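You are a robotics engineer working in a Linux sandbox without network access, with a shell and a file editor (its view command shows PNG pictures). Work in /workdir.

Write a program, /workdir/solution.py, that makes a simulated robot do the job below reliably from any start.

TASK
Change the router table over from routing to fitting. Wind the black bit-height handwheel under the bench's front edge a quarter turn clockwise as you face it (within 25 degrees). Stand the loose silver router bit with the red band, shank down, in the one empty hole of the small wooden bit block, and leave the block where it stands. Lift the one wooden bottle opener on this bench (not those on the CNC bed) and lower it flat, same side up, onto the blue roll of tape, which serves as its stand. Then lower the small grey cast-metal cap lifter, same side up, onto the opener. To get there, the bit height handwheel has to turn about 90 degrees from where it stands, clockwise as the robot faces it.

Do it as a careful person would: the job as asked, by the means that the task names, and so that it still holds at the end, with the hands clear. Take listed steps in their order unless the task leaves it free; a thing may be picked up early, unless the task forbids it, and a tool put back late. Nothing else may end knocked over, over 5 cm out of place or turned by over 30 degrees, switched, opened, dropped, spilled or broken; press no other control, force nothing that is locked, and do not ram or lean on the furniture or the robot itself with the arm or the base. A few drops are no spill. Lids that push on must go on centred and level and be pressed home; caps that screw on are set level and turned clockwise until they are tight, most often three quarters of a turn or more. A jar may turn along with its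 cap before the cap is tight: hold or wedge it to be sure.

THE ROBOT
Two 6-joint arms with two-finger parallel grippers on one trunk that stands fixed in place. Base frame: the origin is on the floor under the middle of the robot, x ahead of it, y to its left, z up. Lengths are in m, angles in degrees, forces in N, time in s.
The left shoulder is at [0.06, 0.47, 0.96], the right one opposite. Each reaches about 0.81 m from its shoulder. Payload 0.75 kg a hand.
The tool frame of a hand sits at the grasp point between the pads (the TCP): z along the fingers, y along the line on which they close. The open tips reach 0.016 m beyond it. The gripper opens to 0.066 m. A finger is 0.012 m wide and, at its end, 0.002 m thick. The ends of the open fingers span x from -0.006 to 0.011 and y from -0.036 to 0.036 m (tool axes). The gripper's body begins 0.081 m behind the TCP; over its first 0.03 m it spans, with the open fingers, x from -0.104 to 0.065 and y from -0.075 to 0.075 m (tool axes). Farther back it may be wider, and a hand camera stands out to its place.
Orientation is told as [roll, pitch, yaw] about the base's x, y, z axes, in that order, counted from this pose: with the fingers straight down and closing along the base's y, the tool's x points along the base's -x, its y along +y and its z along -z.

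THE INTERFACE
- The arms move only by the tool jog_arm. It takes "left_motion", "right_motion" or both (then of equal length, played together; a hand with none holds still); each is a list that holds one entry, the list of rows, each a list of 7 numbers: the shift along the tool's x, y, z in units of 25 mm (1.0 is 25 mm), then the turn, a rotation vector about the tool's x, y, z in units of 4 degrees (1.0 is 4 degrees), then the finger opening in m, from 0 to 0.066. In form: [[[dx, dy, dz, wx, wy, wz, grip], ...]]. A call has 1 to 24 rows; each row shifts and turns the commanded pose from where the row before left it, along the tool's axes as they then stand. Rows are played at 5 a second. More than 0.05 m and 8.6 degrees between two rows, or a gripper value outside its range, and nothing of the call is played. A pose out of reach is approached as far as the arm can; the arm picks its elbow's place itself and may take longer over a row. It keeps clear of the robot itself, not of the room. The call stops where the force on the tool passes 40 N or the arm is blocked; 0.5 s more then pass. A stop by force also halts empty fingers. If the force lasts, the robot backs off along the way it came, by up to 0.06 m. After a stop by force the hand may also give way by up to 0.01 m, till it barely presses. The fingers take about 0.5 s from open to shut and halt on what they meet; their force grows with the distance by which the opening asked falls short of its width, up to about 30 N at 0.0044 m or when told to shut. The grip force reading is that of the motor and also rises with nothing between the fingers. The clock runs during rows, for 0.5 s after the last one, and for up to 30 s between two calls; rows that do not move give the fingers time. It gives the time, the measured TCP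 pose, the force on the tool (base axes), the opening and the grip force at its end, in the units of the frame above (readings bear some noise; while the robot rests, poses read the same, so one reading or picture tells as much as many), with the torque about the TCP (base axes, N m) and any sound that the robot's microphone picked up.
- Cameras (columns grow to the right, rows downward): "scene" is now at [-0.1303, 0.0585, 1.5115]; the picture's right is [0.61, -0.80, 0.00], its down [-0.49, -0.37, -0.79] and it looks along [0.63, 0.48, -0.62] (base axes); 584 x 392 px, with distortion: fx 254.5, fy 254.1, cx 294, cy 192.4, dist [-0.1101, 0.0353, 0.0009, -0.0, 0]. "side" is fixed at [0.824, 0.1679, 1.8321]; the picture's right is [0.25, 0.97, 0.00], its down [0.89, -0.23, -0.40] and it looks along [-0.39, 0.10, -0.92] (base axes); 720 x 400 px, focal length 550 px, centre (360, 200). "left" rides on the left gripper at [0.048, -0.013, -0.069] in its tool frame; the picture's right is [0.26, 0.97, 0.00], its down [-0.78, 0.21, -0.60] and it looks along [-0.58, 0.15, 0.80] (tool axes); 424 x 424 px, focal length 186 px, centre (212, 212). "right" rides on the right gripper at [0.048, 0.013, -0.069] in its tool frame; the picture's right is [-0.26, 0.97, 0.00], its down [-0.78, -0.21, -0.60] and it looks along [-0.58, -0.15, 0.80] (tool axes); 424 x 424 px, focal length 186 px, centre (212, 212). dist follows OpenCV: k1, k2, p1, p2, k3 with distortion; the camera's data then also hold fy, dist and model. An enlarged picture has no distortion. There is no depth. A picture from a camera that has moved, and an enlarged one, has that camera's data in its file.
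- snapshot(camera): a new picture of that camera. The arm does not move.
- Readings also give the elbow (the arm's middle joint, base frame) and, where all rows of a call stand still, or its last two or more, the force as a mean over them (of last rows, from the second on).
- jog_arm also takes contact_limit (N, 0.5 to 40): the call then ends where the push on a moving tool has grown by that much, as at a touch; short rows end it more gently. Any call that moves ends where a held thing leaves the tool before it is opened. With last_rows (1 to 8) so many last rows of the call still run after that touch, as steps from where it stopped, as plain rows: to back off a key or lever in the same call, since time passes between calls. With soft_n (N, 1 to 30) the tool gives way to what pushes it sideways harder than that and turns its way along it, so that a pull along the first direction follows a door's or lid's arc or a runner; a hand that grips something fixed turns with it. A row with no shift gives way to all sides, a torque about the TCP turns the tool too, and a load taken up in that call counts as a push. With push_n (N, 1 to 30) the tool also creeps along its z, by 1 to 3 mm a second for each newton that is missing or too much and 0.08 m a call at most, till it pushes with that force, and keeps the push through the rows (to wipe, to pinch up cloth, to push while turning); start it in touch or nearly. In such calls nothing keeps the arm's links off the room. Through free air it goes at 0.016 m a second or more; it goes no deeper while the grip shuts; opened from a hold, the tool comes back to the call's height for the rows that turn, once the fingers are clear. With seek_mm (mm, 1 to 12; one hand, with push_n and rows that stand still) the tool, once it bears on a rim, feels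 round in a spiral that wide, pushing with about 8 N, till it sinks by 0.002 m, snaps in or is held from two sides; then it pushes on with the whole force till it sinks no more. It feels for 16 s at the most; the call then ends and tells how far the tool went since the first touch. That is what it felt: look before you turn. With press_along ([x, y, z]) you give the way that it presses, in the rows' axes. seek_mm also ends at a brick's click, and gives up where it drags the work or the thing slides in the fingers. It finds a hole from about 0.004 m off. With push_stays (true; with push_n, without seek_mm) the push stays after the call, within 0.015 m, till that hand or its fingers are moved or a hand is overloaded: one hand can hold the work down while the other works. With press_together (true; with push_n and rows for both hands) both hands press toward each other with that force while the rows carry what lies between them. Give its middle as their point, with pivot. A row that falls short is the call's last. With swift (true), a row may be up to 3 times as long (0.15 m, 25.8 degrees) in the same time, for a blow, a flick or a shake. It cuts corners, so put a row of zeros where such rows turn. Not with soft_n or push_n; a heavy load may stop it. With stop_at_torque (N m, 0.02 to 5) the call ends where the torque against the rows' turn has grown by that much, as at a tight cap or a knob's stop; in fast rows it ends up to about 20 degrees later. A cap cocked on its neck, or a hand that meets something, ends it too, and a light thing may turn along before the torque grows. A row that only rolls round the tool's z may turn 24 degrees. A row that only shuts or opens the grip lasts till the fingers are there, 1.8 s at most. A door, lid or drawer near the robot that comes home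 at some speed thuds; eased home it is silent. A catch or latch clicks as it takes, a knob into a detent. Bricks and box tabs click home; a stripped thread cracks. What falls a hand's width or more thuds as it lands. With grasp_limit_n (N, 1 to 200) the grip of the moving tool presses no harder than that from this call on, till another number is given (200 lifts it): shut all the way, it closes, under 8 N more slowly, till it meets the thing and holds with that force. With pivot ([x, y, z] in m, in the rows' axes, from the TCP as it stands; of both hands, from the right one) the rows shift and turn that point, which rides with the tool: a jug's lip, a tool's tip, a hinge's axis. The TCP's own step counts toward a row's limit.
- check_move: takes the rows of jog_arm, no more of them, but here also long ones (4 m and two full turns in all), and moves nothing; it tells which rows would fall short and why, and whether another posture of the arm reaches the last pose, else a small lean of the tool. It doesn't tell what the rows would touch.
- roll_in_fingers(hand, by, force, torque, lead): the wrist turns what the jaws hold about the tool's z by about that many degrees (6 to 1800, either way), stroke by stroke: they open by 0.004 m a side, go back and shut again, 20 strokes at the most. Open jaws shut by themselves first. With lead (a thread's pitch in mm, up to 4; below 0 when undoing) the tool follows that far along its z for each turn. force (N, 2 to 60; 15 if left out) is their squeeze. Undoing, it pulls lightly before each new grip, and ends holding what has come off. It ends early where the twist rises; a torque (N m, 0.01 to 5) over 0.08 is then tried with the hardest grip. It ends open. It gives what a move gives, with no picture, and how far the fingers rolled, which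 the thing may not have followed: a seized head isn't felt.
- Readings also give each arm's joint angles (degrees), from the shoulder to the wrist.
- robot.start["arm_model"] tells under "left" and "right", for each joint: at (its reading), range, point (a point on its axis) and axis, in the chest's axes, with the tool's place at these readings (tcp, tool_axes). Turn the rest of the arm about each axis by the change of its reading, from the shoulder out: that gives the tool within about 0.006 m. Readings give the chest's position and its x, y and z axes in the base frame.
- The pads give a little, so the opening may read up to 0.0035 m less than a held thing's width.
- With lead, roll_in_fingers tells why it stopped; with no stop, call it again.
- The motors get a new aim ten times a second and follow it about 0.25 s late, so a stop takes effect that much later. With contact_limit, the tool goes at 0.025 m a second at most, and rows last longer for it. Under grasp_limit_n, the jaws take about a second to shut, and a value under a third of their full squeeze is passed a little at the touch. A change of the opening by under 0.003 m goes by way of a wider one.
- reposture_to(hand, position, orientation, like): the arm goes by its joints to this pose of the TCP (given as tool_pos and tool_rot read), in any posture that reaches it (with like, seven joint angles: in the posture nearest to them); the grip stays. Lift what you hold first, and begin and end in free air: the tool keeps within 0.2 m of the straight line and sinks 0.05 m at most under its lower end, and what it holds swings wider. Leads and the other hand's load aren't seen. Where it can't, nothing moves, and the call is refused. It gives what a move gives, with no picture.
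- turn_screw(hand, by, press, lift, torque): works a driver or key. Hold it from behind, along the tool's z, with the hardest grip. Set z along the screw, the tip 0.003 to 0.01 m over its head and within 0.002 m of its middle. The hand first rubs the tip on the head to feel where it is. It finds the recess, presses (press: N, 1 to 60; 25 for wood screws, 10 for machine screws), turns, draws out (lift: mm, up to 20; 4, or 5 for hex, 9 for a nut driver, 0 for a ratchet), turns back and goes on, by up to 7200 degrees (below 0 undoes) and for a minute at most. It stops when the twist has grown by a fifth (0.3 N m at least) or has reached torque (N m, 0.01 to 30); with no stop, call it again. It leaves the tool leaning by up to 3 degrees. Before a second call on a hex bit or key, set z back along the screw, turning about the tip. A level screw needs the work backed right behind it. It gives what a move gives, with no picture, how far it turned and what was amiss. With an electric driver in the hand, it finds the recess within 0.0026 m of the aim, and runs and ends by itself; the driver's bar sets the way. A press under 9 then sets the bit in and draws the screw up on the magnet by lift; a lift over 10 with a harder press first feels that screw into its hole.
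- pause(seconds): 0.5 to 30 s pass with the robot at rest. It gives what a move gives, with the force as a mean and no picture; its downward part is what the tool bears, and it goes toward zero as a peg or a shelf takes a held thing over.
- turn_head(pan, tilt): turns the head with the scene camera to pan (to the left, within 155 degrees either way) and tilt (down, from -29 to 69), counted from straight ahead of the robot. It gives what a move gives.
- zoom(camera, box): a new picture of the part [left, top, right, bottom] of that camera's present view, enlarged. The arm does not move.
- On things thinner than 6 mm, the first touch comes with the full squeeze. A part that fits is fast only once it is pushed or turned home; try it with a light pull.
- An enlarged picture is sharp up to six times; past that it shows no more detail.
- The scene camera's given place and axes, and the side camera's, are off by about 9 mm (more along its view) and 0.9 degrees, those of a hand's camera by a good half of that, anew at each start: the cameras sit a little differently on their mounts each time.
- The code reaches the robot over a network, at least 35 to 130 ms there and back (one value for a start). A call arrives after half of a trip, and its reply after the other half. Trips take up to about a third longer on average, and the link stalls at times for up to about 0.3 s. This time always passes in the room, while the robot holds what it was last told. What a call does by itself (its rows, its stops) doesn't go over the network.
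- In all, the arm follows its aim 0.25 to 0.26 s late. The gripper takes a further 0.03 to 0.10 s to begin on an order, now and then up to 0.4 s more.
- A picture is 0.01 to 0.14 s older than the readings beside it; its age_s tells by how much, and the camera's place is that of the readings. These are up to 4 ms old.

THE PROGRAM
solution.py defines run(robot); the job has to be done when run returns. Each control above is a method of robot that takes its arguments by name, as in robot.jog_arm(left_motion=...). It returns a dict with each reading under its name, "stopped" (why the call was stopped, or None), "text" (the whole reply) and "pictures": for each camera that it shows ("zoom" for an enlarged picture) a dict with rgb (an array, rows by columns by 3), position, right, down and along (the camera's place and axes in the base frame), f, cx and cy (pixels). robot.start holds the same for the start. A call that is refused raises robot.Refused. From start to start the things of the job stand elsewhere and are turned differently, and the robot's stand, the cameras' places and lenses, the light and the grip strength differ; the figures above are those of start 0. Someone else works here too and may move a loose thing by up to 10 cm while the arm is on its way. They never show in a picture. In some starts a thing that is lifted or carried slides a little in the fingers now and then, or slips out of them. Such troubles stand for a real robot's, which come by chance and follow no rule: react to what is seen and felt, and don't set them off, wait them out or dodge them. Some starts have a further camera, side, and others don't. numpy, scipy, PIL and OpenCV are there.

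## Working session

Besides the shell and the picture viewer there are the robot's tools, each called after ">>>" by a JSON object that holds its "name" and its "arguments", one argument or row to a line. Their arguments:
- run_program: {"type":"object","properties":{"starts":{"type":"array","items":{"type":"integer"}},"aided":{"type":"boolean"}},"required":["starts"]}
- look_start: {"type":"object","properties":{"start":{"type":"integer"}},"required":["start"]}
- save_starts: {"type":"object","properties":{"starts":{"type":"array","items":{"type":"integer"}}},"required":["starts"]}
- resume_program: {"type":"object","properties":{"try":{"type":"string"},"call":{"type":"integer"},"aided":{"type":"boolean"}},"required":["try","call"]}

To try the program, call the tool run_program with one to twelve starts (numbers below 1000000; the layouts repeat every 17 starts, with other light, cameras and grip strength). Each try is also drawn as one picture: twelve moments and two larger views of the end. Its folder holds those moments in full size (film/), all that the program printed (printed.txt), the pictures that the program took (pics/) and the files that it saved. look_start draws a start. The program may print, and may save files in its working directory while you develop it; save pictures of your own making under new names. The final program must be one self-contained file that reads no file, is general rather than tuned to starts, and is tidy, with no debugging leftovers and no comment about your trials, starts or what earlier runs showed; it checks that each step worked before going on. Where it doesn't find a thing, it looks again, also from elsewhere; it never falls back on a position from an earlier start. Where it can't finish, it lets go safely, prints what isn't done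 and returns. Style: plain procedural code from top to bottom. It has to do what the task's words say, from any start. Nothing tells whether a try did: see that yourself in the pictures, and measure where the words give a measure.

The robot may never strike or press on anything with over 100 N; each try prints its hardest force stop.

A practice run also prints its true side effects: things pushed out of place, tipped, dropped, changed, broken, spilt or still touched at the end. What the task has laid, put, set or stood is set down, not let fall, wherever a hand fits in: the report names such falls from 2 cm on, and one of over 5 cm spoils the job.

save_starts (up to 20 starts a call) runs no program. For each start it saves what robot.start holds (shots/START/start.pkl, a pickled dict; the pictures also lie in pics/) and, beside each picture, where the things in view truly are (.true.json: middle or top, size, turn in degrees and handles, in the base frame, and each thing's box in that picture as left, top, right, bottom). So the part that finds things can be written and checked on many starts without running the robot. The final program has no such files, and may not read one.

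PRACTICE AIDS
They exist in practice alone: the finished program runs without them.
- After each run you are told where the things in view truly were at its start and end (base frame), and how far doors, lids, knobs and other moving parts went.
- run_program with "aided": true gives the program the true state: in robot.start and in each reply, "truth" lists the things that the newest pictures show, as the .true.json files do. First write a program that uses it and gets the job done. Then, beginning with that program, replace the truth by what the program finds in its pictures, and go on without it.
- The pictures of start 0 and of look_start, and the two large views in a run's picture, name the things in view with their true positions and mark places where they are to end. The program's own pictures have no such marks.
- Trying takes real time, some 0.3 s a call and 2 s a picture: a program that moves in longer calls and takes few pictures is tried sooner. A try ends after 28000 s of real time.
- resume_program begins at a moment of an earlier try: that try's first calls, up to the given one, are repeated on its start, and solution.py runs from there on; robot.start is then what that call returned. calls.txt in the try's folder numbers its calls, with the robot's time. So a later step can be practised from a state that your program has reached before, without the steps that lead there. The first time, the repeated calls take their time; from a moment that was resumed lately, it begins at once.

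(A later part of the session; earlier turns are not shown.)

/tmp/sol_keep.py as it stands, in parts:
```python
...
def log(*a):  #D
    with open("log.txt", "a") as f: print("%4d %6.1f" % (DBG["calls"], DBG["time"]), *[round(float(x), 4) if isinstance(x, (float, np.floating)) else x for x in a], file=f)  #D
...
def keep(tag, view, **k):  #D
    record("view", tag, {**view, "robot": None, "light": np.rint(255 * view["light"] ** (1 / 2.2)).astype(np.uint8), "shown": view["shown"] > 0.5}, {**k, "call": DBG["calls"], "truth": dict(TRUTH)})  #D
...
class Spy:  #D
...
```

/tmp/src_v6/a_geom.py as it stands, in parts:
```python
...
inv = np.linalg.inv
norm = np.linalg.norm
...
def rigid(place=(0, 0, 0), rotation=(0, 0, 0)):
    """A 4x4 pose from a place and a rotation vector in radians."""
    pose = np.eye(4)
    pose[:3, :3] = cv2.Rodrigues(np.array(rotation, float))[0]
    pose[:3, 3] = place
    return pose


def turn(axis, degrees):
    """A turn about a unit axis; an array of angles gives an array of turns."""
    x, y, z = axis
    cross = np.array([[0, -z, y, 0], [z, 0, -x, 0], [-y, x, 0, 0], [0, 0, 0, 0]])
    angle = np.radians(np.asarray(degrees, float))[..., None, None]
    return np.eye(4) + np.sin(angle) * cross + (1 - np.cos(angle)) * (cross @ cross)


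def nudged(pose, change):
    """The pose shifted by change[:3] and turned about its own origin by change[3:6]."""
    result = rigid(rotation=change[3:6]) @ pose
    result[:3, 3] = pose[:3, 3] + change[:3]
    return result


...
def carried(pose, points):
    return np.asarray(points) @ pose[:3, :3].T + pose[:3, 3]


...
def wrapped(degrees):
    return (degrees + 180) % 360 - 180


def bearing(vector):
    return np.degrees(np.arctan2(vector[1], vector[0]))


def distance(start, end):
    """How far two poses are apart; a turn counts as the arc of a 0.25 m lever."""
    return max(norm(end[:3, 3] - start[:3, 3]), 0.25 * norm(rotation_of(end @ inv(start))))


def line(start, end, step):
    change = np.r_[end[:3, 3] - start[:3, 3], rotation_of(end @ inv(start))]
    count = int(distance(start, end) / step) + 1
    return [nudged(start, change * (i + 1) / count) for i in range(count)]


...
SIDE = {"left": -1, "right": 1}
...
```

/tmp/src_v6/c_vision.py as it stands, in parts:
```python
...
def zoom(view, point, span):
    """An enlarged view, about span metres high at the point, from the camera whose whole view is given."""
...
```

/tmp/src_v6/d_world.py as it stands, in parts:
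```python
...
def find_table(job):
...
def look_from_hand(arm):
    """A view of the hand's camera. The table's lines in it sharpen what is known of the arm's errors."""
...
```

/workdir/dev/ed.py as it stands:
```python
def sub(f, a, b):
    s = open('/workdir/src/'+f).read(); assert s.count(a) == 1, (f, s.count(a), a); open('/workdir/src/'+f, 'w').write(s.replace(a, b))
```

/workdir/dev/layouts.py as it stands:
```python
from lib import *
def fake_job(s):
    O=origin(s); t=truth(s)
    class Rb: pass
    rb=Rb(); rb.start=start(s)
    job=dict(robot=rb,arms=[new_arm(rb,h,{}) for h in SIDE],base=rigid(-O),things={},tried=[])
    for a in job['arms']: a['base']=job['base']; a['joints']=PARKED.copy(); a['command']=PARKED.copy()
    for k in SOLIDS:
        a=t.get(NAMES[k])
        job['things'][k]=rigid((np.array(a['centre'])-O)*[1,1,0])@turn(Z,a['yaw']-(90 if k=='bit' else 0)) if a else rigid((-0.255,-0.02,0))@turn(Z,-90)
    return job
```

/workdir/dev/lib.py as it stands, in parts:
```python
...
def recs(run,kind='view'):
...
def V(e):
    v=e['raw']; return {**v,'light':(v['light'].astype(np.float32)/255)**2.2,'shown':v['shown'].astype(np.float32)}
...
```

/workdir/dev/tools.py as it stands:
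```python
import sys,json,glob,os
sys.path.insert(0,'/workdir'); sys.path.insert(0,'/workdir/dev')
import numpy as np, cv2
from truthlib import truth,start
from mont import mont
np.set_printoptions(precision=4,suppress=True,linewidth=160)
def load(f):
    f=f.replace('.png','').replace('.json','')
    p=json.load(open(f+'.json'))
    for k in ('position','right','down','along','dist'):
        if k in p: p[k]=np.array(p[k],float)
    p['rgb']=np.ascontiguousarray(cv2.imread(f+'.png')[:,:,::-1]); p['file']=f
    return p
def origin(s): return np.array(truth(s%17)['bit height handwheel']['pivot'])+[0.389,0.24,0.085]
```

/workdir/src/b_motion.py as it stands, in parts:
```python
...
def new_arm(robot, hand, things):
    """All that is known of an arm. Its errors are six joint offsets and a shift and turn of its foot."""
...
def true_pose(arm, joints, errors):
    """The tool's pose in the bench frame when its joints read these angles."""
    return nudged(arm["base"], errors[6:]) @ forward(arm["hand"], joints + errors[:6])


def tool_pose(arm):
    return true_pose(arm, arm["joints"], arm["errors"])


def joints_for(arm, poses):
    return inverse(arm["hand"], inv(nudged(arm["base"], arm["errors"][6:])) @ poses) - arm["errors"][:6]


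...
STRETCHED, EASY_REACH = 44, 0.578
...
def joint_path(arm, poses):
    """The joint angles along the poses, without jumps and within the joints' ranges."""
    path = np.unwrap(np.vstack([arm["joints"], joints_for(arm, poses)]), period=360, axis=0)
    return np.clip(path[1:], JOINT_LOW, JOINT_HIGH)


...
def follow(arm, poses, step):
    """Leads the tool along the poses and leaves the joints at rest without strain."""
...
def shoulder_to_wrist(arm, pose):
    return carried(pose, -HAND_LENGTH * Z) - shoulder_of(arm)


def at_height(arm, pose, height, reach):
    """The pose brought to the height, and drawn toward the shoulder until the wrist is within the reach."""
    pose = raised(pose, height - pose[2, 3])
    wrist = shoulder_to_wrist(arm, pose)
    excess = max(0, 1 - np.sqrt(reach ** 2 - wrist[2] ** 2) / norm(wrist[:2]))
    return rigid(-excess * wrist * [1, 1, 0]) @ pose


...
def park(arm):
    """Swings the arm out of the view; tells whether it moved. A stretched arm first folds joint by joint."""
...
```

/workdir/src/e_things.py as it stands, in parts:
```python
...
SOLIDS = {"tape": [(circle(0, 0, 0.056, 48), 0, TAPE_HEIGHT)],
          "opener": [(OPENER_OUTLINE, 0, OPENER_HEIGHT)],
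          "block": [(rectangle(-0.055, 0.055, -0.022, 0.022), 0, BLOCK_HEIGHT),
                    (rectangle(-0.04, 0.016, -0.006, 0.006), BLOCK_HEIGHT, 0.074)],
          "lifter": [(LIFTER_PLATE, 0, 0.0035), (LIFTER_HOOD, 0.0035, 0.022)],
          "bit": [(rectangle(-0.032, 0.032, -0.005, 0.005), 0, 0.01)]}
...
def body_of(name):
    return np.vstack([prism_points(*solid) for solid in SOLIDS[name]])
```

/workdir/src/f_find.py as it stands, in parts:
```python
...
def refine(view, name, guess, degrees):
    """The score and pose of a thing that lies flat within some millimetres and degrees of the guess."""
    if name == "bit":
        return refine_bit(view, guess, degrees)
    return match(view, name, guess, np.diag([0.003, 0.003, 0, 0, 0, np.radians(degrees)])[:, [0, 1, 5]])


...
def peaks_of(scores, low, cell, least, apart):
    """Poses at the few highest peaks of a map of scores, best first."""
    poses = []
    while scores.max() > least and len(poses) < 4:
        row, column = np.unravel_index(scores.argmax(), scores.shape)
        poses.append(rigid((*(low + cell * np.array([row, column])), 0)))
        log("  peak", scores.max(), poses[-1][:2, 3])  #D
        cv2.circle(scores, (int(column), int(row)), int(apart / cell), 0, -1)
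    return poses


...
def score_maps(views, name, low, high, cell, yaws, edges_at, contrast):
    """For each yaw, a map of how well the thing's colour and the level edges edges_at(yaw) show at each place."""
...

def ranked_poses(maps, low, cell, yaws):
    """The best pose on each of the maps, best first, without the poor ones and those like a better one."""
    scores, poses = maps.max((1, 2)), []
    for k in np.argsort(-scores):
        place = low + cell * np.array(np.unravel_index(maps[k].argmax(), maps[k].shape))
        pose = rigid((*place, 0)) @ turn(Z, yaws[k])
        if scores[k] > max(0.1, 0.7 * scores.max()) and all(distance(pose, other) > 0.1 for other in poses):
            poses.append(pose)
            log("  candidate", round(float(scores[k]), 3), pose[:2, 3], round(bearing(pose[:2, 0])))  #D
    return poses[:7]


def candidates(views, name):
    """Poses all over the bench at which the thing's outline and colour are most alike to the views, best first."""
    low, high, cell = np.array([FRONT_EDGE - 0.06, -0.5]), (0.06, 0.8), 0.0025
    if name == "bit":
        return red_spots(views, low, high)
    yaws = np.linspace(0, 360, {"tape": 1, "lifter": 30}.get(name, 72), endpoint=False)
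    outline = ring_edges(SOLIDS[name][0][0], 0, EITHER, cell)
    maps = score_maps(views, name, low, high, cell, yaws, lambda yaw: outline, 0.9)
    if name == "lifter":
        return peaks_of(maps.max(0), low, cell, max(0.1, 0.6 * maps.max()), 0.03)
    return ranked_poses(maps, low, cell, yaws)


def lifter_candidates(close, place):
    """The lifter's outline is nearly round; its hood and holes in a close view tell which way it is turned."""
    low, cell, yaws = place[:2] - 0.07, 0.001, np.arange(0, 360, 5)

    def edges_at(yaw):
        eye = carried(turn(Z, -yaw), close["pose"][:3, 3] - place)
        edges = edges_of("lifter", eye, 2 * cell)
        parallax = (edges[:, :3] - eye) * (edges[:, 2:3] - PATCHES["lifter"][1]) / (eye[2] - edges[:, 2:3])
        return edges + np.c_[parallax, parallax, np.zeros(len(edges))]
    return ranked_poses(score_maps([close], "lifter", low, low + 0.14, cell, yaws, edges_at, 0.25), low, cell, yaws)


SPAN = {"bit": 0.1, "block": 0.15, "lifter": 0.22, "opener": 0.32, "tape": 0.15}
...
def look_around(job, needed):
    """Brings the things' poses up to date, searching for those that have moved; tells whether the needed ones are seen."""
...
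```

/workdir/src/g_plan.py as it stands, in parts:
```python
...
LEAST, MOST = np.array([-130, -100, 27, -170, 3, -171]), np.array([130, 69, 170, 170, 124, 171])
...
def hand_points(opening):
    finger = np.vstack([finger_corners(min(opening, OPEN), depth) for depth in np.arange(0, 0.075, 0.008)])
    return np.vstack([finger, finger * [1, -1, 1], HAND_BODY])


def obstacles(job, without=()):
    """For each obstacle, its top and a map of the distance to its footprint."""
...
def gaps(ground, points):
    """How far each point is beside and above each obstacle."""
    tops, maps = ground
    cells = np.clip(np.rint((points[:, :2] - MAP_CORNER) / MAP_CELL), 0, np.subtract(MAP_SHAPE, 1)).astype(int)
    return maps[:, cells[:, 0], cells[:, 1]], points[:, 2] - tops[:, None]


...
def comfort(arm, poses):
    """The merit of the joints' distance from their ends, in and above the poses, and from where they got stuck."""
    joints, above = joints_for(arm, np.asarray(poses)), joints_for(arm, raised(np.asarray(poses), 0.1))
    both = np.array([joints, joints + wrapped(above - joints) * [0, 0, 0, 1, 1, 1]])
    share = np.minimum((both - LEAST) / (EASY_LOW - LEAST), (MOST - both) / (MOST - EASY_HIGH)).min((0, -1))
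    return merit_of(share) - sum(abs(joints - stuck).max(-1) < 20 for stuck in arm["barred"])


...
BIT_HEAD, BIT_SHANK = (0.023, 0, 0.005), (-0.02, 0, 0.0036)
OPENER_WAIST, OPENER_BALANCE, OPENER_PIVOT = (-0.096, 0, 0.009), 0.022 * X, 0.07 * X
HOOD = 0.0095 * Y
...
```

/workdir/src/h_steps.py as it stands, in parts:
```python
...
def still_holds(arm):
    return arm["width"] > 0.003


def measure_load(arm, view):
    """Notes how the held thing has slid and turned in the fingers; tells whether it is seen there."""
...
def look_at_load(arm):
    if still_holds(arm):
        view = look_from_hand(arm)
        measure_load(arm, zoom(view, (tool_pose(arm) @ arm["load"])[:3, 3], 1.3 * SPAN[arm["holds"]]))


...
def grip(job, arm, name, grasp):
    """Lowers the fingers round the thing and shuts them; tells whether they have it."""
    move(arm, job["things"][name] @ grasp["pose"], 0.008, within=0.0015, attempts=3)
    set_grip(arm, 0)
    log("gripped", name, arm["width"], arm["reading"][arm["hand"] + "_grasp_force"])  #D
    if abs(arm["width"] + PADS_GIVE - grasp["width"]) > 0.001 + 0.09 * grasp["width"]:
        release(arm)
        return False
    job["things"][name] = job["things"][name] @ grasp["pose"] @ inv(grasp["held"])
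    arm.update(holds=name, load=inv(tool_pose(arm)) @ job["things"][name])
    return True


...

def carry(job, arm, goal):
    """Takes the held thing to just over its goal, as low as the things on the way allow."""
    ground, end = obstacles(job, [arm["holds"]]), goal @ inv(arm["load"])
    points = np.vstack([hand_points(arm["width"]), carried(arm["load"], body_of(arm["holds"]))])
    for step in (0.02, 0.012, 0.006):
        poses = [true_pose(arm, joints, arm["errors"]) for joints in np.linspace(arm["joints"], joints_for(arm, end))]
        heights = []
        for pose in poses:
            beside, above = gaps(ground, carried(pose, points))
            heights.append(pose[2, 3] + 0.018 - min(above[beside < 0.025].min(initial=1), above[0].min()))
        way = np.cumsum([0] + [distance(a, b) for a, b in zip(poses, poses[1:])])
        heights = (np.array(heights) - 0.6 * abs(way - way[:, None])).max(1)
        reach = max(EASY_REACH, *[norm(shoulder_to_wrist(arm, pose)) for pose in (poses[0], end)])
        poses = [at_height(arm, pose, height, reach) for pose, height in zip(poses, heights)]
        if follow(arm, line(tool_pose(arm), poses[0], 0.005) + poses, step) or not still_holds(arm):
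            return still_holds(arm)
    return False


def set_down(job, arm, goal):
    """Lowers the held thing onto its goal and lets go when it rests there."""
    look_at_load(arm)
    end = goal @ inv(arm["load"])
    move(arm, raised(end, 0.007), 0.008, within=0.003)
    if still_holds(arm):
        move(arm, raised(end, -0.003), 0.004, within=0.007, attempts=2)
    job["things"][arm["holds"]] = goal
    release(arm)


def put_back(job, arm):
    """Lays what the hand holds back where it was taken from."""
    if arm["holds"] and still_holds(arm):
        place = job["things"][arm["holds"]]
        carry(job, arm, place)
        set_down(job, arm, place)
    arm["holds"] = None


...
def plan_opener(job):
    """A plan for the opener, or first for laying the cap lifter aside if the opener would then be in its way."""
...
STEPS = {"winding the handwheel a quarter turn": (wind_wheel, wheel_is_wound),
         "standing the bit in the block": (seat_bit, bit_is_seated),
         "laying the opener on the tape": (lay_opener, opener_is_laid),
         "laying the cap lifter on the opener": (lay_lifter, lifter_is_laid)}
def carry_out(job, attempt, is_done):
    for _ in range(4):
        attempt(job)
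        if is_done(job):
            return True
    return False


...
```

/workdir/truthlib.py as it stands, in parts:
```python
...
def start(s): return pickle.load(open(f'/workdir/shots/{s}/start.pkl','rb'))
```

```bash
cd /workdir; cat > dev/t_b3.py <<'E'
from lib import *
import lib
L=[]
lib.log=lambda *a: L.append(a)
R=pickle.load(open('/tmp/b2002.pkl','rb'))
seen=set()
for e in R:
    if e['tag']!='seek lifter': continue
    k=(e['raw']['camera'],*(e['guess'][:2,3]/.03).round())
    if k not in seen:
        seen.add(k);L.clear(); v=V(e); c=lifter_candidates(v,e['guess'][:3,3]); print(e['call'],k[0],e['guess'][:2,3],[l[1] for l in L][:3],np.round([refine(v,'lifter',p,5)[0] for p in c],2))
o=[];o2=[]
for r in sorted(glob.glob('runs/02[349]*')):
    Q=recs(r[5:]); e=[e for e in Q if e['tag']=='seek lifter'][0]
    L.clear(); c=lifter_candidates(V(e),e['guess'][:3,3]); o.append(L[0][1])
    e=[e for e in Q if e['tag']=='confirm lifter'][-1]
    if e['guess'][2,3]>.03:
        v=V(e); sight=v['pose'][:3,3]-e['guess'][:3,3]; L.clear(); c=lifter_candidates(v,e['guess'][:3,3]-sight*.044/sight[2]); o2.append((L[0][1],round(wrapped(bearing(c[0][:2,0])-bearing(e['guess'][:2,0])))))
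print(np.sort(o)); print(sorted(o2))
E
OMP_NUM_THREADS=1 python3 dev/t_b3.py
```

```text
19 scene [-0.21   0.125] [0.824] [0.96]
106 scene [-0.1775  0.265 ] [0.343, 0.323, 0.31] [0.42 0.39 0.36 0.34 0.33 0.34 0.35]
255 scene [-0.11   0.205] [0.374, 0.362, 0.355] [0.37 0.39 0.34 0.33 0.4  0.41 0.26]
352 scene [-0.125  0.115] [0.539] [0.67]
353 scene [-0.08   -0.1125] [0.308, 0.266, 0.251] [0.28 0.22 0.21]
378 left [-0.0775 -0.1   ] [0.248, 0.245, 0.219] [0.36 0.26 0.17 0.2  0.12 0.21 0.21]
379 left [-0.08   -0.0475] [0.235, 0.222, 0.219] [0.21 0.24 0.25 0.22 0.17 0.14 0.2 ]
383 left [-0.445   0.3875] [0.249, 0.227, 0.194] [0.21 0.19 0.2  0.2  0.14]
384 left [-0.4425  0.3125] [0.213, 0.206, 0.192] [0.19 0.16 0.12 0.16 0.12 0.18 0.13]
386 left [-0.4475  0.32  ] [0.21, 0.209, 0.181] [0.17 0.18 0.16 0.15 0.17 0.15 0.15]
394 right [-0.0775 -0.115 ] [0.236, 0.206] [0.57 0.5 ]
395 right [-0.4475 -0.28  ] [0.214, 0.187, 0.172] [0.25 0.18 0.19 0.19 0.26 0.2  0.23]
396 right [-0.44   -0.1975] [0.201, 0.196, 0.193] [0.31 0.4  0.3  0.28 0.27 0.23 0.3 ]
431 left [-0.085 -0.045] [0.25, 0.245, 0.219] [0.2  0.24 0.21 0.2  0.24 0.14 0.13]
450 right [-0.4425 -0.01  ] [0.173, 0.173, 0.133] [0.24 0.26 0.21 0.16]
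456 right [-0.4475  0.085 ] [0.203, 0.192, 0.178] [0.21 0.25 0.26 0.24 0.24 0.22 0.22]
457 right [-0.4425  0.2275] [0.207, 0.189, 0.178] [0.23 0.22 0.26 0.25 0.24 0.15 0.27]
[0.705 0.743 0.743 0.755 0.771 0.797 0.797 0.799 0.803 0.808 0.814 0.818 0.821 0.822 0.822 0.824 0.827 0.828 0.831 0.831 0.832 0.832 0.833 0.836 0.84  0.841 0.845 0.851 0.854 0.858 0.859 0.86  0.861
 0.863]
[(0.599, -2), (0.616, 0), (0.635, -3), (0.638, -1), (0.643, 0), (0.654, -1), (0.658, 0), (0.663, 2), (0.665, 1), (0.666, -2), (0.673, -2), (0.675, 1), (0.677, 2), (0.688, -1), (0.694, 1), (0.695, -2), (0.697, 0), (0.697, 1), (0.697, 3), (0.706, 1), (0.708, 0), (0.711, -1), (0.714, 0), (0.723, -2), (0.723, 0), (0.724, -1), (0.727, 2), (0.744, -2), (0.747, 0), (0.753, -1)]
```

```bash
cd /workdir/dev; python3 - <<'E'
from ed import sub
sub('f_find.py','def ranked_poses(maps, low, cell, yaws):','def ranked_poses(maps, low, cell, yaws, least):')
sub('f_find.py','scores[k] > max(0.1, 0.7 * scores.max())','scores[k] > max(least, 0.7 * scores.max())')
sub('f_find.py','    return ranked_poses(maps, low, cell, yaws)\n','    return ranked_poses(maps, low, cell, yaws, 0.1)\n')
sub('f_find.py','''    return ranked_poses(score_maps([close], "lifter", low, low + 0.14, cell, yaws, edges_at, 0.25), low, cell, yaws)''','''    maps = score_maps([close], "lifter", low, low + 0.14, cell, yaws, edges_at, 0.25)
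    return ranked_poses(maps, low, cell, yaws, 0.42)''')
sub('f_find.py','max(0.1, 0.6 * maps.max()), 0.03)','max(0.1, 0.5 * maps.max()), 0.03)')
sub('f_find.py','len(poses) < 4:','len(poses) < 7:')
E
cat > tl.py <<'E'
from layouts import *
for s in range(17):
    job=fake_job(s); del job['things']['bit']
    for i in range(3):
        p=plan_opener(job)
        if p['way']=='place': break
        job['things'][p['name']]=p['goal']
    arm=p['arm']; g=p['grasp']['pose']; a=joints_for(arm,job['things']['opener']@g); b=joints_for(arm,p['goal']@g)
    T=[true_pose(arm,j,arm['errors'])@inv(g) for j in np.linspace(a,b,9)]
    lev=np.array([rigid((t@g)[:3,3])@turn(Z,bearing(t[:2,0]))@rigid(-g[:3,3])@g for t in T])
    print(s,i,p['grasp']['tag'],round(bearing(job['things']['opener'][:2,0])),round(bearing(p['goal'][:2,0])),'pitch',np.degrees([np.arcsin(t[2,0]) for t in T]).round()[[2,4,6]],'roll',np.degrees([np.arcsin(t[2,1]) for t in T]).round()[[2,4,6]],'level comfort',comfort(arm,lev).min().round(2),joints_for(arm,lev)[:,4].max().round())
E
OMP_NUM_THREADS=1 python3 tl.py
```

```text
0 0 (0, -24, 4, 0) -90 -50 pitch [-1. -2. -2.] roll [-0. -0. -0.] level comfort 0.75 91.0
1 0 (0, -32, 0, 0) -90 -30 pitch [-5. -7. -5.] roll [-1. -0.  1.] level comfort 1.0 77.0
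2 0 (0, -28, 0, 0) 85 -5 pitch [-6. -8. -6.] roll [ 2.  0. -1.] level comfort 0.82 93.0
3 0 (0, -32, 0, 0) -90 -90 pitch [1. 1. 1.] roll [0. 0. 0.] level comfort 1.0 72.0
4 0 (0, -32, 0, 0) -90 10 pitch [-19. -28. -17.] roll [-9.  1. 10.] level comfort 0.25 67.0
5 0 (0, -32, 0, 0) -90 -90 pitch [0. 0. 0.] roll [0. 0. 0.] level comfort 1.0 67.0
6 0 (0, -32, 0, 0) -90 0 pitch [-21. -30. -17.] roll [-9.  3. 12.] level comfort -0.95 60.0
7 0 (0, -28, 0, 0) -90 -30 pitch [-5. -7. -5.] roll [-1. -0.  1.] level comfort 0.83 58.0
8 1 (0, -30, 0, 0) -108 -58 pitch [-4. -5. -3.] roll [-0.  1.  1.] level comfort 0.83 93.0
9 0 (0, -28, 0, 0) 2 22 pitch [-2. -3. -2.] roll [0. 1. 1.] level comfort 0.87 46.0
10 0 (0, -28, -4, 0) 93 43 pitch [-2. -3. -2.] roll [ 0.  0. -0.] level comfort 0.55 96.0
11 0 (0, -32, 0, 0) 89 39 pitch [-3. -4. -3.] roll [ 0.  0. -0.] level comfort 1.0 74.0
12 0 (0, -32, 0, 0) -90 -20 pitch [-11. -15. -10.] roll [-3.  1.  4.] level comfort 0.64 60.0
13 1 (0, -28, 0, 0) -151 -1 pitch [-20. -33. -19.] roll [-12.   1.  13.] level comfort 0.86 92.0
14 0 (0, -30, 0, 0) -89 -9 pitch [-15. -21. -13.] roll [-6.  2.  7.] level comfort 0.28 59.0
15 0 (0, -32, 0, 0) -90 -70 pitch [-1. -1. -1.] roll [-0.  0.  0.] level comfort 1.0 67.0
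16 0 (0, -32, 0, 0) -90 -60 pitch [-2. -2. -2.] roll [-0.  0.  0.] level comfort 1.0 53.0
```

```bash
cd /workdir/dev; python3 - <<'E'
from ed import sub
s=open('/workdir/src/h_steps.py').read()
a=s.index('def carry(job'); b=s.index('def set_down(')
s=s[:a]+'''def kept_level(arm, poses):
    """The tool's poses tipped so that the held thing stays as level as the wrist allows."""
    ups = (poses @ arm["load"])[:, :3, 2]
    for share in (1, 0.7, 0.4):
        tipped = np.array([nudged(pose, np.r_[0, 0, 0, share * np.cross(up, Z)]) for pose, up in zip(poses, ups)])
        joints, bend = joint_path(arm, tipped), joints_for(arm, poses)[:, 4].min()
        if joints[:, 4].min() > min(18, bend - 3) and (abs(joints[:, 3:]) < MOST[3:]).all():
            return tipped
    return poses


def carrying_path(job, arm, goal, gap):
    """Tool poses that take the held thing to over its goal, no higher than it takes to clear the things on the way."""
    ground, end = obstacles(job, [arm["holds"]]), goal @ inv(arm["load"])
    points = np.vstack([hand_points(arm["width"]), carried(arm["load"], body_of(arm["holds"]))])
    postures = np.linspace(arm["joints"], joints_for(arm, end))
    poses = np.array([true_pose(arm, joints, arm["errors"]) for joints in postures])
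    if arm["holds"] != "bit":
        poses = kept_level(arm, poses)
    heights = []
    for pose in poses:
        beside, above = gaps(ground, carried(pose, points))
        heights.append(pose[2, 3] + gap - min(above[beside < 0.025].min(initial=1), above[0].min()))
    way = np.cumsum([0] + [distance(a, b) for a, b in zip(poses, poses[1:])])
    heights = (np.array(heights) - 0.6 * abs(way - way[:, None])).max(1)
    reach = max(EASY_REACH, *[norm(shoulder_to_wrist(arm, pose)) for pose in (poses[0], end)])
    poses = [at_height(arm, pose, height, reach) for pose, height in zip(poses, heights)]
    return np.array(line(tool_pose(arm), poses[0], 0.005) + poses)


def follow_watchfully(arm, poses, step):
    """Looks at the opener after every short stretch and stops if it has sagged, before it sweeps anything along."""
    load = arm["load"]
    way = np.cumsum(norm(np.diff(poses @ load @ [*OPENER_END, 1], axis=0), axis=1))
    for stretch in np.split(poses, np.flatnonzero(np.diff(way // 0.035)) + 2):
        if not follow(arm, stretch, step):
            return False
        look_at_load(arm)
        log("  sag", distance(load, arm["load"]), distance(arm["first_load"], arm["load"]), arm["width"], (tool_pose(arm) @ arm["load"] @ [*OPENER_END, 1])[:3])  #D
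        if distance(load, arm["load"]) > 0.011:
            return False
    return True


def hangs_loose(arm):
    return arm["holds"] == "opener" and distance(arm["load"], arm["first_load"]) > 0.033


def carry(job, arm, goal):
    """Takes the held thing to just over its goal; tells whether it got there."""
    lead = follow_watchfully if arm["holds"] == "opener" else follow
    for step in (0.02, 0.012, 0.006):
        if still_holds(arm) and not hangs_loose(arm) and lead(arm, carrying_path(job, arm, goal, 0.02), step):
            return still_holds(arm)
    return False


'''+s[b:]
open('/workdir/src/h_steps.py','w').write(s)
sub('h_steps.py','''    """Lays what the hand holds back where it was taken from."""
    if arm["holds"] and still_holds(arm):
        place = job["things"][arm["holds"]]
        carry(job, arm, place)
        set_down(job, arm, place)
''','''    """Lays what the hand holds back where it was taken from. An opener that hangs loose is slid there, low and flat."""
    if arm["holds"] and still_holds(arm):
        place = job["things"][arm["holds"]]
        if not carry(job, arm, place) and still_holds(arm) and arm["holds"] == "opener":
            arm["load"] = arm["first_load"]
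            follow(arm, carrying_path(job, arm, place, 0.008), 0.008)
        if still_holds(arm):
            set_down(job, arm, place)
''')
sub('h_steps.py','''    arm.update(holds=name, load=inv(tool_pose(arm)) @ job["things"][name])
''','''    load = inv(tool_pose(arm)) @ job["things"][name]
    arm.update(holds=name, load=load, first_load=load)
''')
sub('h_steps.py','''        view = look_from_hand(arm)
        measure_load(arm, zoom(view, (tool_pose(arm) @ arm["load"])[:3, 3], 1.3 * SPAN[arm["holds"]]))
''','''        view = look_from_hand(arm)
        measure_load(arm, zoom(view, (tool_pose(arm) @ arm["load"])[:3, 3], 0.13) if arm["holds"] == "bit" else view)
''')
sub('g_plan.py','OPENER_WAIST, OPENER_BALANCE, OPENER_PIVOT = (-0.096, 0, 0.009), 0.022 * X, 0.07 * X','OPENER_WAIST, OPENER_BALANCE, OPENER_PIVOT, OPENER_END = (-0.096, 0, 0.009), 0.022 * X, 0.07 * X, 0.12 * X')
E
cat > e25.py <<'E'

_look=look_at_load; CNT=dict(n=0,done=False)
def look_at_load(arm):
    if arm["holds"]=="opener" and not CNT["done"]:
        p=(tool_pose(arm)@arm["load"]@[*OPENER_PIVOT,1])[:2]
        if norm(p-arm["things"]["tape"][:2,3])<CNT["d"]:
            CNT["done"]=True; log("LOOSEN")
            arm["robot"].jog_arm(**{arm["hand"]+"_motion":[[[0,0,0,0,0,0,0]]*6]},grasp_limit_n=CNT["f"])
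            if CNT["again"]: arm["robot"].jog_arm(**{arm["hand"]+"_motion":[[[0,0,0,0,0,0,0]]*3]},grasp_limit_n=200)
            keep("s",zoom(CNT["job"]["scene"],tool_pose(arm)[:3,3],.45))
    _look(arm)
_release=release
def release(arm):
    arm["robot"].jog_arm(**{arm["hand"]+"_motion":[[[0,0,0,0,0,0,0]]*1]},grasp_limit_n=200)
    _release(arm)
def run(robot):
    robot = Spy(robot)
    job = dict(robot=robot, things={}, tried=[], undone=list(STEPS))
    job["arms"] = [new_arm(robot, hand, job["things"]) for hand in SIDE]
    for arm in job["arms"]: park(arm)
    find_table(job); look_around(job, list(SOLIDS))
    rng=np.random.default_rng(int(robot.start["pictures"]["scene"]["rgb"].sum()))
    CNT.update(d=rng.choice([.16,.12,.09]),f=float(rng.choice([4,7,10])),again=rng.random()<.4); print(CNT); CNT["job"]=job
    print(carry_out(job,lay_opener,opener_is_laid))
E
cd ..; ./build.sh dev/e25.py
```

```text
1790 solution.py
```

>>> {"name": "run_program", "arguments": {
  "starts": [13,6,4,1,30],
  "aided": true
}}

```text
start 13: the program ran to its end; ended at 208 s after 152 calls; force stops 0; side effects: none; picture: runs/033_start13/film.png
truly, at the start (base frame, m): bit height handwheel middle [0.325, -0.51, 0.749], turned to -0.0 degrees (shut 0.0, open 360.0); straight bit middle [0.422, -0.207, 0.834], turned 90.0 degrees; fourth bit hole top [0.47, -0.326, 0.838], turned 0.0 degrees; rounded bottle opener middle [0.425, 0.187, 0.839], turned 179.0 degrees; masking tape middle [0.541, -0.005, 0.842], turned -90.0 degrees; cast cap lifter middle [0.516, -0.146, 0.841], turned -171.0 degrees; v-groove bit middle [0.47, -0.278, 0.869], turned 0.0 degrees; ball-nose bit middle [0.47, -0.302, 0.871], turned 0.0 degrees; end mill middle [0.47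, -0.254, 0.871], turned 0.0 degrees; bit block middle [0.47, -0.29, 0.845], turned -90.0 degrees
truly, at the end (base frame, m): bit height handwheel middle [0.325, -0.51, 0.749], turned to -0.0 degrees (shut 0.0, open 360.0); straight bit middle [0.422, -0.207, 0.834], turned 90.0 degrees; fourth bit hole top [0.47, -0.326, 0.838], turned 0.0 degrees; rounded bottle opener middle [0.542, -0.007, 0.864], turned 4.0 degrees; masking tape middle [0.541, -0.005, 0.842], turned -90.0 degrees; cast cap lifter middle [0.516, -0.146, 0.841], turned -171.0 degrees
truly, parts that move: bit height handwheel turns from 0 (shut) to 360 (open) degrees: -0 at the start, -0 to -0 on the way, -0 at the end; outfeed fence knob turns from 0 (shut) to 180 (open) degrees: 0 at the start, 0 to 0 on the way, 0 at the end; outfeed featherboard knob turns from 0 (shut) to 180 (open) degrees: 0 at the start, 0 to 0 on the way, 0 at the end; outfeed featherboard slides from 0 (shut) to 22 (open) mm: 0 at the start, 0 to 0 on the way, 0 at the end; guide bearing turns from 0 (shut) to 360 (open) degrees: 0 at the start, 0 to 0 on the way, 0 at the end; round-over bit turns from 0 (shut) to 360 (open) degrees: 0 at the start, 0 to 0 on the way, 0 at the end
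{'n': 0, 'done': False, 'd': np.float64(0.12), 'f': 7.0, 'again': True}
True

start 6: the program ran to its end; ended at 237 s after 188 calls; force stops 0; side effects: none; picture: runs/033_start6/film.png
truly, at the start (base frame, m): bit height handwheel middle [0.325, -0.21, 0.749], turned to -0.0 degrees (shut 0.0, open 360.0); straight bit middle [0.422, 0.093, 0.834], turned 90.0 degrees; fourth bit hole top [0.47, -0.026, 0.838], turned 0.0 degrees; rounded bottle opener middle [0.4, 0.36, 0.839], turned -90.0 degrees; masking tape middle [0.541, 0.295, 0.842], turned -90.0 degrees; cast cap lifter middle [0.541, 0.154, 0.841], turned 29.0 degrees; v-groove bit middle [0.47, 0.022, 0.869], turned 0.0 degrees; ball-nose bit middle [0.47, -0.002, 0.871], turned 0.0 degrees; end mill middle [0.47, 0.046, 0.871], turned 0.0 degrees; bit block middle [0.47, 0.01, 0.845], turned -90.0 degrees
truly, at the end (base frame, m): bit height handwheel middle [0.325, -0.21, 0.749], turned to -0.0 degrees (shut 0.0, open 360.0); straight bit middle [0.422, 0.093, 0.834], turned 90.0 degrees; fourth bit hole top [0.47, -0.026, 0.838], turned 0.0 degrees; rounded bottle opener middle [0.542, 0.294, 0.864], turned 1.0 degrees; masking tape middle [0.541, 0.295, 0.842], turned -90.0 degrees; cast cap lifter middle [0.541, 0.154, 0.841], turned 29.0 degrees
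truly, parts that move: bit height handwheel turns from 0 (shut) to 360 (open) degrees: -0 at the start, -0 to -0 on the way, -0 at the end; outfeed featherboard knob turns from 0 (shut) to 180 (open) degrees: 0 at the start, 0 to 0 on the way, 0 at the end; outfeed featherboard slides from 0 (shut) to 22 (open) mm: 0 at the start, 0 to 0 on the way, 0 at the end; round-over bit turns from 0 (shut) to 360 (open) degrees: 0 at the start, 0 to 0 on the way, 0 at the end; router fence slides from 0 (shut) to 113 (open) mm: 0 at the start, 0 to 0 on the way, 0 at the end; guide bearing turns from 0 (shut) to 360 (open) degrees: 0 at the start, 0 to 0 on the way, 0 at the end
{'n': 0, 'done': False, 'd': np.float64(0.09), 'f': 7.0, 'again': False}
True

start 4: the program ran to its end; ended at 651 s after 620 calls; force stops 0; side effects: none; picture: runs/033_start4/film.png
truly, at the start (base frame, m): bit height handwheel middle [0.425, -0.21, 0.749], turned to -0.0 degrees (shut 0.0, open 360.0); straight bit middle [0.522, 0.093, 0.834], turned 90.0 degrees; fourth bit hole top [0.57, -0.026, 0.838], turned 0.0 degrees; rounded bottle opener middle [0.5, 0.36, 0.839], turned -90.0 degrees; masking tape middle [0.661, 0.271, 0.842], turned -92.0 degrees; cast cap lifter middle [0.628, 0.157, 0.841], turned 175.0 degrees; ball-nose bit middle [0.57, -0.002, 0.871], turned 0.0 degrees; v-groove bit middle [0.57, 0.022, 0.869], turned 0.0 degrees; end mill middle [0.57, 0.046, 0.871], turned 0.0 degrees; bit block middle [0.57, 0.01, 0.845], turned -90.0 degrees
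truly, at the end (base frame, m): bit height handwheel middle [0.425, -0.21, 0.749], turned to -0.0 degrees (shut 0.0, open 360.0); straight bit middle [0.522, 0.093, 0.834], turned 90.0 degrees; fourth bit hole top [0.57, -0.026, 0.838], turned 0.0 degrees; rounded bottle opener middle [0.528, 0.355, 0.85], turned -80.0 degrees; masking tape middle [0.661, 0.271, 0.842], turned -92.0 degrees; cast cap lifter middle [0.628, 0.157, 0.841], turned 175.0 degrees
truly, parts that move: bit height handwheel turns from 0 (shut) to 360 (open) degrees: -0 at the start, -0 to -0 on the way, -0 at the end; outfeed featherboard knob turns from 0 (shut) to 180 (open) degrees: 0 at the start, 0 to 0 on the way, 0 at the end; outfeed featherboard slides from 0 (shut) to 22 (open) mm: 0 at the start, 0 to 0 on the way, 0 at the end; round-over bit turns from 0 (shut) to 360 (open) degrees: 0 at the start, 0 to 0 on the way, 0 at the end; outfeed fence knob turns from 0 (shut) to 180 (open) degrees: 0 at the start, 0 to 0 on the way, 0 at the end
{'n': 0, 'done': False, 'd': np.float64(0.12), 'f': 4.0, 'again': False}
False

start 1: the program ran to its end; ended at 182 s after 156 calls; force stops 0; side effects: none; picture: runs/033_start1/film.png
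truly, at the start (base frame, m): bit height handwheel middle [0.475, -0.16, 0.749], turned to -0.0 degrees (shut 0.0, open 360.0); straight bit middle [0.572, 0.143, 0.834], turned 90.0 degrees; fourth bit hole top [0.62, 0.024, 0.838], turned 0.0 degrees; rounded bottle opener middle [0.55, 0.41, 0.839], turned -90.0 degrees; masking tape middle [0.691, 0.345, 0.842], turned -90.0 degrees; cast cap lifter middle [0.669, 0.175, 0.841], turned -30.0 degrees; ball-nose bit middle [0.62, 0.048, 0.871], turned 0.0 degrees; v-groove bit middle [0.62, 0.072, 0.869], turned 0.0 degrees; bit block middle [0.62, 0.06, 0.845], turned -90.0 degrees; end mill middle [0.62, 0.096, 0.871], turned 0.0 degrees
truly, at the end (base frame, m): bit height handwheel middle [0.475, -0.16, 0.749], turned to -0.0 degrees (shut 0.0, open 360.0); straight bit middle [0.572, 0.143, 0.834], turned 90.0 degrees; fourth bit hole top [0.62, 0.024, 0.838], turned 0.0 degrees; rounded bottle opener middle [0.693, 0.344, 0.864], turned -31.0 degrees; masking tape middle [0.691, 0.345, 0.842], turned -90.0 degrees; cast cap lifter middle [0.669, 0.175, 0.841], turned -30.0 degrees
truly, parts that move: bit height handwheel turns from 0 (shut) to 360 (open) degrees: -0 at the start, -0 to -0 on the way, -0 at the end; outfeed featherboard knob turns from 0 (shut) to 180 (open) degrees: 0 at the start, 0 to 0 on the way, 0 at the end; round-over bit turns from 0 (shut) to 360 (open) degrees: 0 at the start, 0 to 0 on the way, 0 at the end; outfeed featherboard slides from 0 (shut) to 22 (open) mm: 0 at the start, 0 to 0 on the way, 0 at the end; outfeed fence knob turns from 0 (shut) to 180 (open) degrees: 0 at the start, 0 to 0 on the way, 0 at the end; guide bearing turns from 0 (shut) to 360 (open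) degrees: 0 at the start, 0 to 0 on the way, 0 at the end
{'n': 0, 'done': False, 'd': np.float64(0.16), 'f': 10.0, 'again': True}
True

start 30: the program ran to its end; ended at 347 s after 255 calls; force stops 0; side effects: none; picture: runs/033_start30/film.png
truly, at the start (base frame, m): bit height handwheel middle [0.325, -0.51, 0.749], turned to -0.0 degrees (shut 0.0, open 360.0); straight bit middle [0.422, -0.207, 0.834], turned 90.0 degrees; fourth bit hole top [0.47, -0.326, 0.838], turned 0.0 degrees; rounded bottle opener middle [0.425, 0.187, 0.839], turned 179.0 degrees; masking tape middle [0.541, -0.005, 0.842], turned -90.0 degrees; cast cap lifter middle [0.516, -0.146, 0.841], turned -171.0 degrees; v-groove bit middle [0.47, -0.278, 0.869], turned 0.0 degrees; ball-nose bit middle [0.47, -0.302, 0.871], turned 0.0 degrees; end mill middle [0.47, -0.254, 0.871], turned 0.0 degrees; bit block middle [0.47, -0.29, 0.845], turned -90.0 degrees; round-over bit middle [0.725, -0.27, 0.826], turned to 0.0 degrees (shut 0.0, open 360.0)
truly, at the end (base frame, m): bit height handwheel middle [0.325, -0.51, 0.749], turned to -0.0 degrees (shut 0.0, open 360.0); straight bit middle [0.422, -0.207, 0.834], turned 90.0 degrees; fourth bit hole top [0.47, -0.326, 0.838], turned 0.0 degrees; rounded bottle opener middle [0.542, -0.006, 0.864], turned -4.0 degrees; masking tape middle [0.541, -0.005, 0.842], turned -90.0 degrees; cast cap lifter middle [0.516, -0.146, 0.841], turned -171.0 degrees
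truly, parts that move: bit height handwheel turns from 0 (shut) to 360 (open) degrees: -0 at the start, -0 to -0 on the way, -0 at the end; round-over bit turns from 0 (shut) to 360 (open) degrees: 0 at the start, 0 to 0 on the way, 0 at the end; outfeed featherboard knob turns from 0 (shut) to 180 (open) degrees: 0 at the start, 0 to 0 on the way, 0 at the end; outfeed featherboard slides from 0 (shut) to 22 (open) mm: 0 at the start, 0 to 0 on the way, 0 at the end; guide bearing turns from 0 (shut) to 360 (open) degrees: 0 at the start, 0 to 0 on the way, 0 at the end
{'n': 0, 'done': False, 'd': np.float64(0.12), 'f': 10.0, 'again': False}
True
```

```bash
cd /workdir; for r in runs/033*; do echo; echo $r; grep "PLAN\|STOP\|sag\|LOOSEN\|support\|SOUND" $r/log.txt | awk '/sag/{printf "%d/%d ",$4*1000,$5*1000; next} {print substr($0,1,110)}'; done
```

```text
runs/033_start1
  32   18.0 PLAN opener place 0.5618 left (0, -32, 0, 0) [-0.1841  0.2645  0.025 ] -30 [1.   0.79 1.  ]
  67   64.0 PLAN opener place 0.3918 left (0, -32, 0, 0) [-0.1842  0.2645  0.025 ] -30 [1.   0.79 1.  ]
  77   86.3 LOOSEN
  98  106.6 PLAN opener place 0.1418 left (0, -32, 0, 0) [-0.1842  0.2645  0.025 ] -30 [1.   0.79 1.  ]
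11/11 11/4 9/10 0/4 0/4 0/4 0/4 0/4 0/4  139  164.3 support moved [0. 0. 0.]

runs/033_start13
  30   23.5 PLAN opener swivel 0.0702 left (0, 0, 0, 0) [-0.3154  0.502   0.    ] -141 [1.   0.93 0.98]
  58   78.0 PLAN opener place 0.4251 left (0, -32, 0, 0) [-0.184   0.2647  0.025 ] -2 [1.   0.79 1.  ]
  77   96.7 PLAN opener place 0.1574 left (0, -28, 0, 0) [-0.184   0.2647  0.025 ] 5 [0.77 0.79 1.  ]
0/2 0/2   98  139.3 LOOSEN
19/20 1/20 1/21 2/22 2/22 3/22 3/22 5/24 6/25 7/26 7/26  135  186.3 support moved [0. 0. 0.]

runs/033_start30
  29   24.2 PLAN opener swivel 0.0886 left (0, 0, 0, 0) [-0.3089  0.492   0.    ] -151 [1.   0.93 0.98]
  56   76.8 PLAN opener place 0.3934 left (0, -30, 0, 0) [-0.1841  0.2647  0.025 ] -2 [0.83 0.79 1.  ]
0/5 0/5 9/13 9/13 9/14   84  118.2 LOOSEN
19/23 18/42  112  153.7 PLAN opener place 0.1368 left (0, -28, 0, 0) [-0.1841  0.2647  0.025 ] -2 [0.87 0.79 1.  ]
0/4 11/12  131  188.2 STOP [  16.4399   44.5858   63.2257   28.0711   86.6711 -123.7878] 0.0108 ["left joints allow a tu
 147  198.0 PLAN opener swivel 0.3203 left (0, 0, 0, 0) [-0.2942  0.4627  0.    ] -133 [1.   0.93 0.98]
 167  231.0 PLAN opener place 0.4451 left (0, -32, 0, 0) [-0.1841  0.2647  0.025 ] -4 [1.   0.79 1.  ]
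 186  249.1 PLAN opener place 0.1951 left (0, -32, 0, 0) [-0.1841  0.2647  0.025 ] -4 [1.   0.79 1.  ]
0/3 0/3 0/3 0/3 14/15 0/15 0/16 1/16 0/16 0/16 1/16 1/16  238  326.3 support moved [0. 0. 0.]

runs/033_start4
  28   18.3 PLAN opener place 0.295 left (0, -32, 0, 0) [-0.1644  0.2408  0.025 ] 10 [1.   0.79 1.  ]
5/5   53   67.2 LOOSEN
8/8 19/19 18/37   64   82.5 STOP [ -10.9557   25.9695   94.3449   34.4937   67.9553 -111.3654] 0.0255 ["left joints allow a tu
  93  104.3 PLAN opener place 0.1506 left (0, -32, 0, 0) [-0.164   0.2407  0.025 ] 12 [1.   0.79 1.  ]
 121  128.9 PLAN opener place -0.0994 left (0, -32, 0, 0) [-0.164   0.2407  0.025 ] 12 [1.   0.79 1.  ]
 144  154.9 PLAN opener place -0.3494 left (0, -32, 0, 0) [-0.164   0.2407  0.025 ] 12 [1.   0.79 1.  ]
 167  178.2 PLAN opener place -0.5994 left (0, -32, 0, 0) [-0.164   0.2407  0.025 ] 12 [1.   0.79 1.  ]
 187  201.6 PLAN opener place -0.8494 left (0, -32, 0, 0) [-0.164   0.2407  0.025 ] 12 [1.   0.79 1.  ]
 210  223.2 PLAN opener place -1.0994 left (0, -32, 0, 0) [-0.164   0.2407  0.025 ] 12 [1.   0.79 1.  ]
 230  246.4 PLAN opener place -1.3494 left (0, -32, 0, 0) [-0.164   0.2407  0.025 ] 12 [1.   0.79 1.  ]
 253  267.9 PLAN opener place -1.5994 left (0, -32, 0, 0) [-0.164   0.2407  0.025 ] 12 [1.   0.79 1.  ]
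 278  291.6 PLAN opener place -1.8494 left (0, -32, 0, 0) [-0.164   0.2407  0.025 ] 12 [1.   0.79 1.  ]
 298  313.9 PLAN opener place -2.0994 left (0, -32, 0, 0) [-0.164   0.2407  0.025 ] 13 [1.   0.79 1.  ]
 318  335.5 PLAN opener place -2.3494 left (0, -32, 0, 0) [-0.164   0.2407  0.025 ] 12 [1.   0.79 1.  ]
 338  357.1 PLAN opener place -2.5994 left (0, -32, 0, 0) [-0.164   0.2407  0.025 ] 12 [1.   0.79 1.  ]
 358  378.6 PLAN opener place -2.8494 left (0, -32, 0, 0) [-0.164   0.2407  0.025 ] 13 [1.   0.79 1.  ]
 383  400.0 PLAN opener place -3.0994 left (0, -32, 0, 0) [-0.164   0.2407  0.025 ] 12 [1.   0.79 1.  ]
 403  424.6 PLAN opener place -3.3494 left (0, -32, 0, 0) [-0.164   0.2407  0.025 ] 12 [1.   0.79 1.  ]
 426  446.3 PLAN opener place -3.5994 left (0, -32, 0, 0) [-0.164   0.2407  0.025 ] 12 [1.   0.79 1.  ]
 454  470.0 PLAN opener place -3.8494 left (0, -32, 0, 0) [-0.164   0.2407  0.025 ] 12 [1.   0.79 1.  ]
 474  494.1 PLAN opener place -4.0994 left (0, -32, 0, 0) [-0.164   0.2407  0.025 ] 13 [1.   0.79 1.  ]
 497  515.6 PLAN opener place -4.3494 left (0, -32, 0, 0) [-0.164   0.2407  0.025 ] 12 [1.   0.79 1.  ]
 517  538.5 PLAN opener place -4.5822 left (0, -32, 0, 0) [-0.164   0.2407  0.025 ] 7 [1.   0.79 1.  ]
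 537  560.2 PLAN opener place -4.8494 left (0, -32, 0, 0) [-0.164   0.2407  0.025 ] 13 [1.   0.79 1.  ]
 557  582.0 PLAN opener place -5.0994 left (0, -32, 0, 0) [-0.164   0.2407  0.025 ] 12 [1.   0.79 1.  ]
 580  603.2 PLAN opener place -5.3494 left (0, -32, 0, 0) [-0.164   0.2407  0.025 ] 12 [1.   0.79 1.  ]
 600  626.5 PLAN opener place -5.5994 left (0, -32, 0, 0) [-0.164   0.2407  0.025 ] 13 [1.   0.79 1.  ]

runs/033_start6
  26   17.4 PLAN opener place 0.4868 left (0, -32, 0, 0) [-0.1841  0.2645  0.025 ] 0 [0.81 0.79 1.  ]
0/5 1/5   55   71.7 LOOSEN
18/20 18/37   83  104.5 PLAN opener place 0.3168 left (0, -32, 0, 0) [-0.1841  0.2645  0.025 ] 2 [0.82 0.79 1.  ]
 103  125.2 PLAN opener swivel 0.4419 left (0, 0, 0, 0) [-0.3508  0.3878  0.    ] -78 [1.   0.93 0.98]
 122  153.8 PLAN opener place 0.5918 left (0, -32, 0, 0) [-0.1841  0.2645  0.025 ] 1 [0.79 0.79 1.  ]
1/7 1/7 1/7 1/7 1/7 1/7 2/7 1/7 1/7 2/7 2/7  170  217.2 support moved [ 0. -0.  0.]
```

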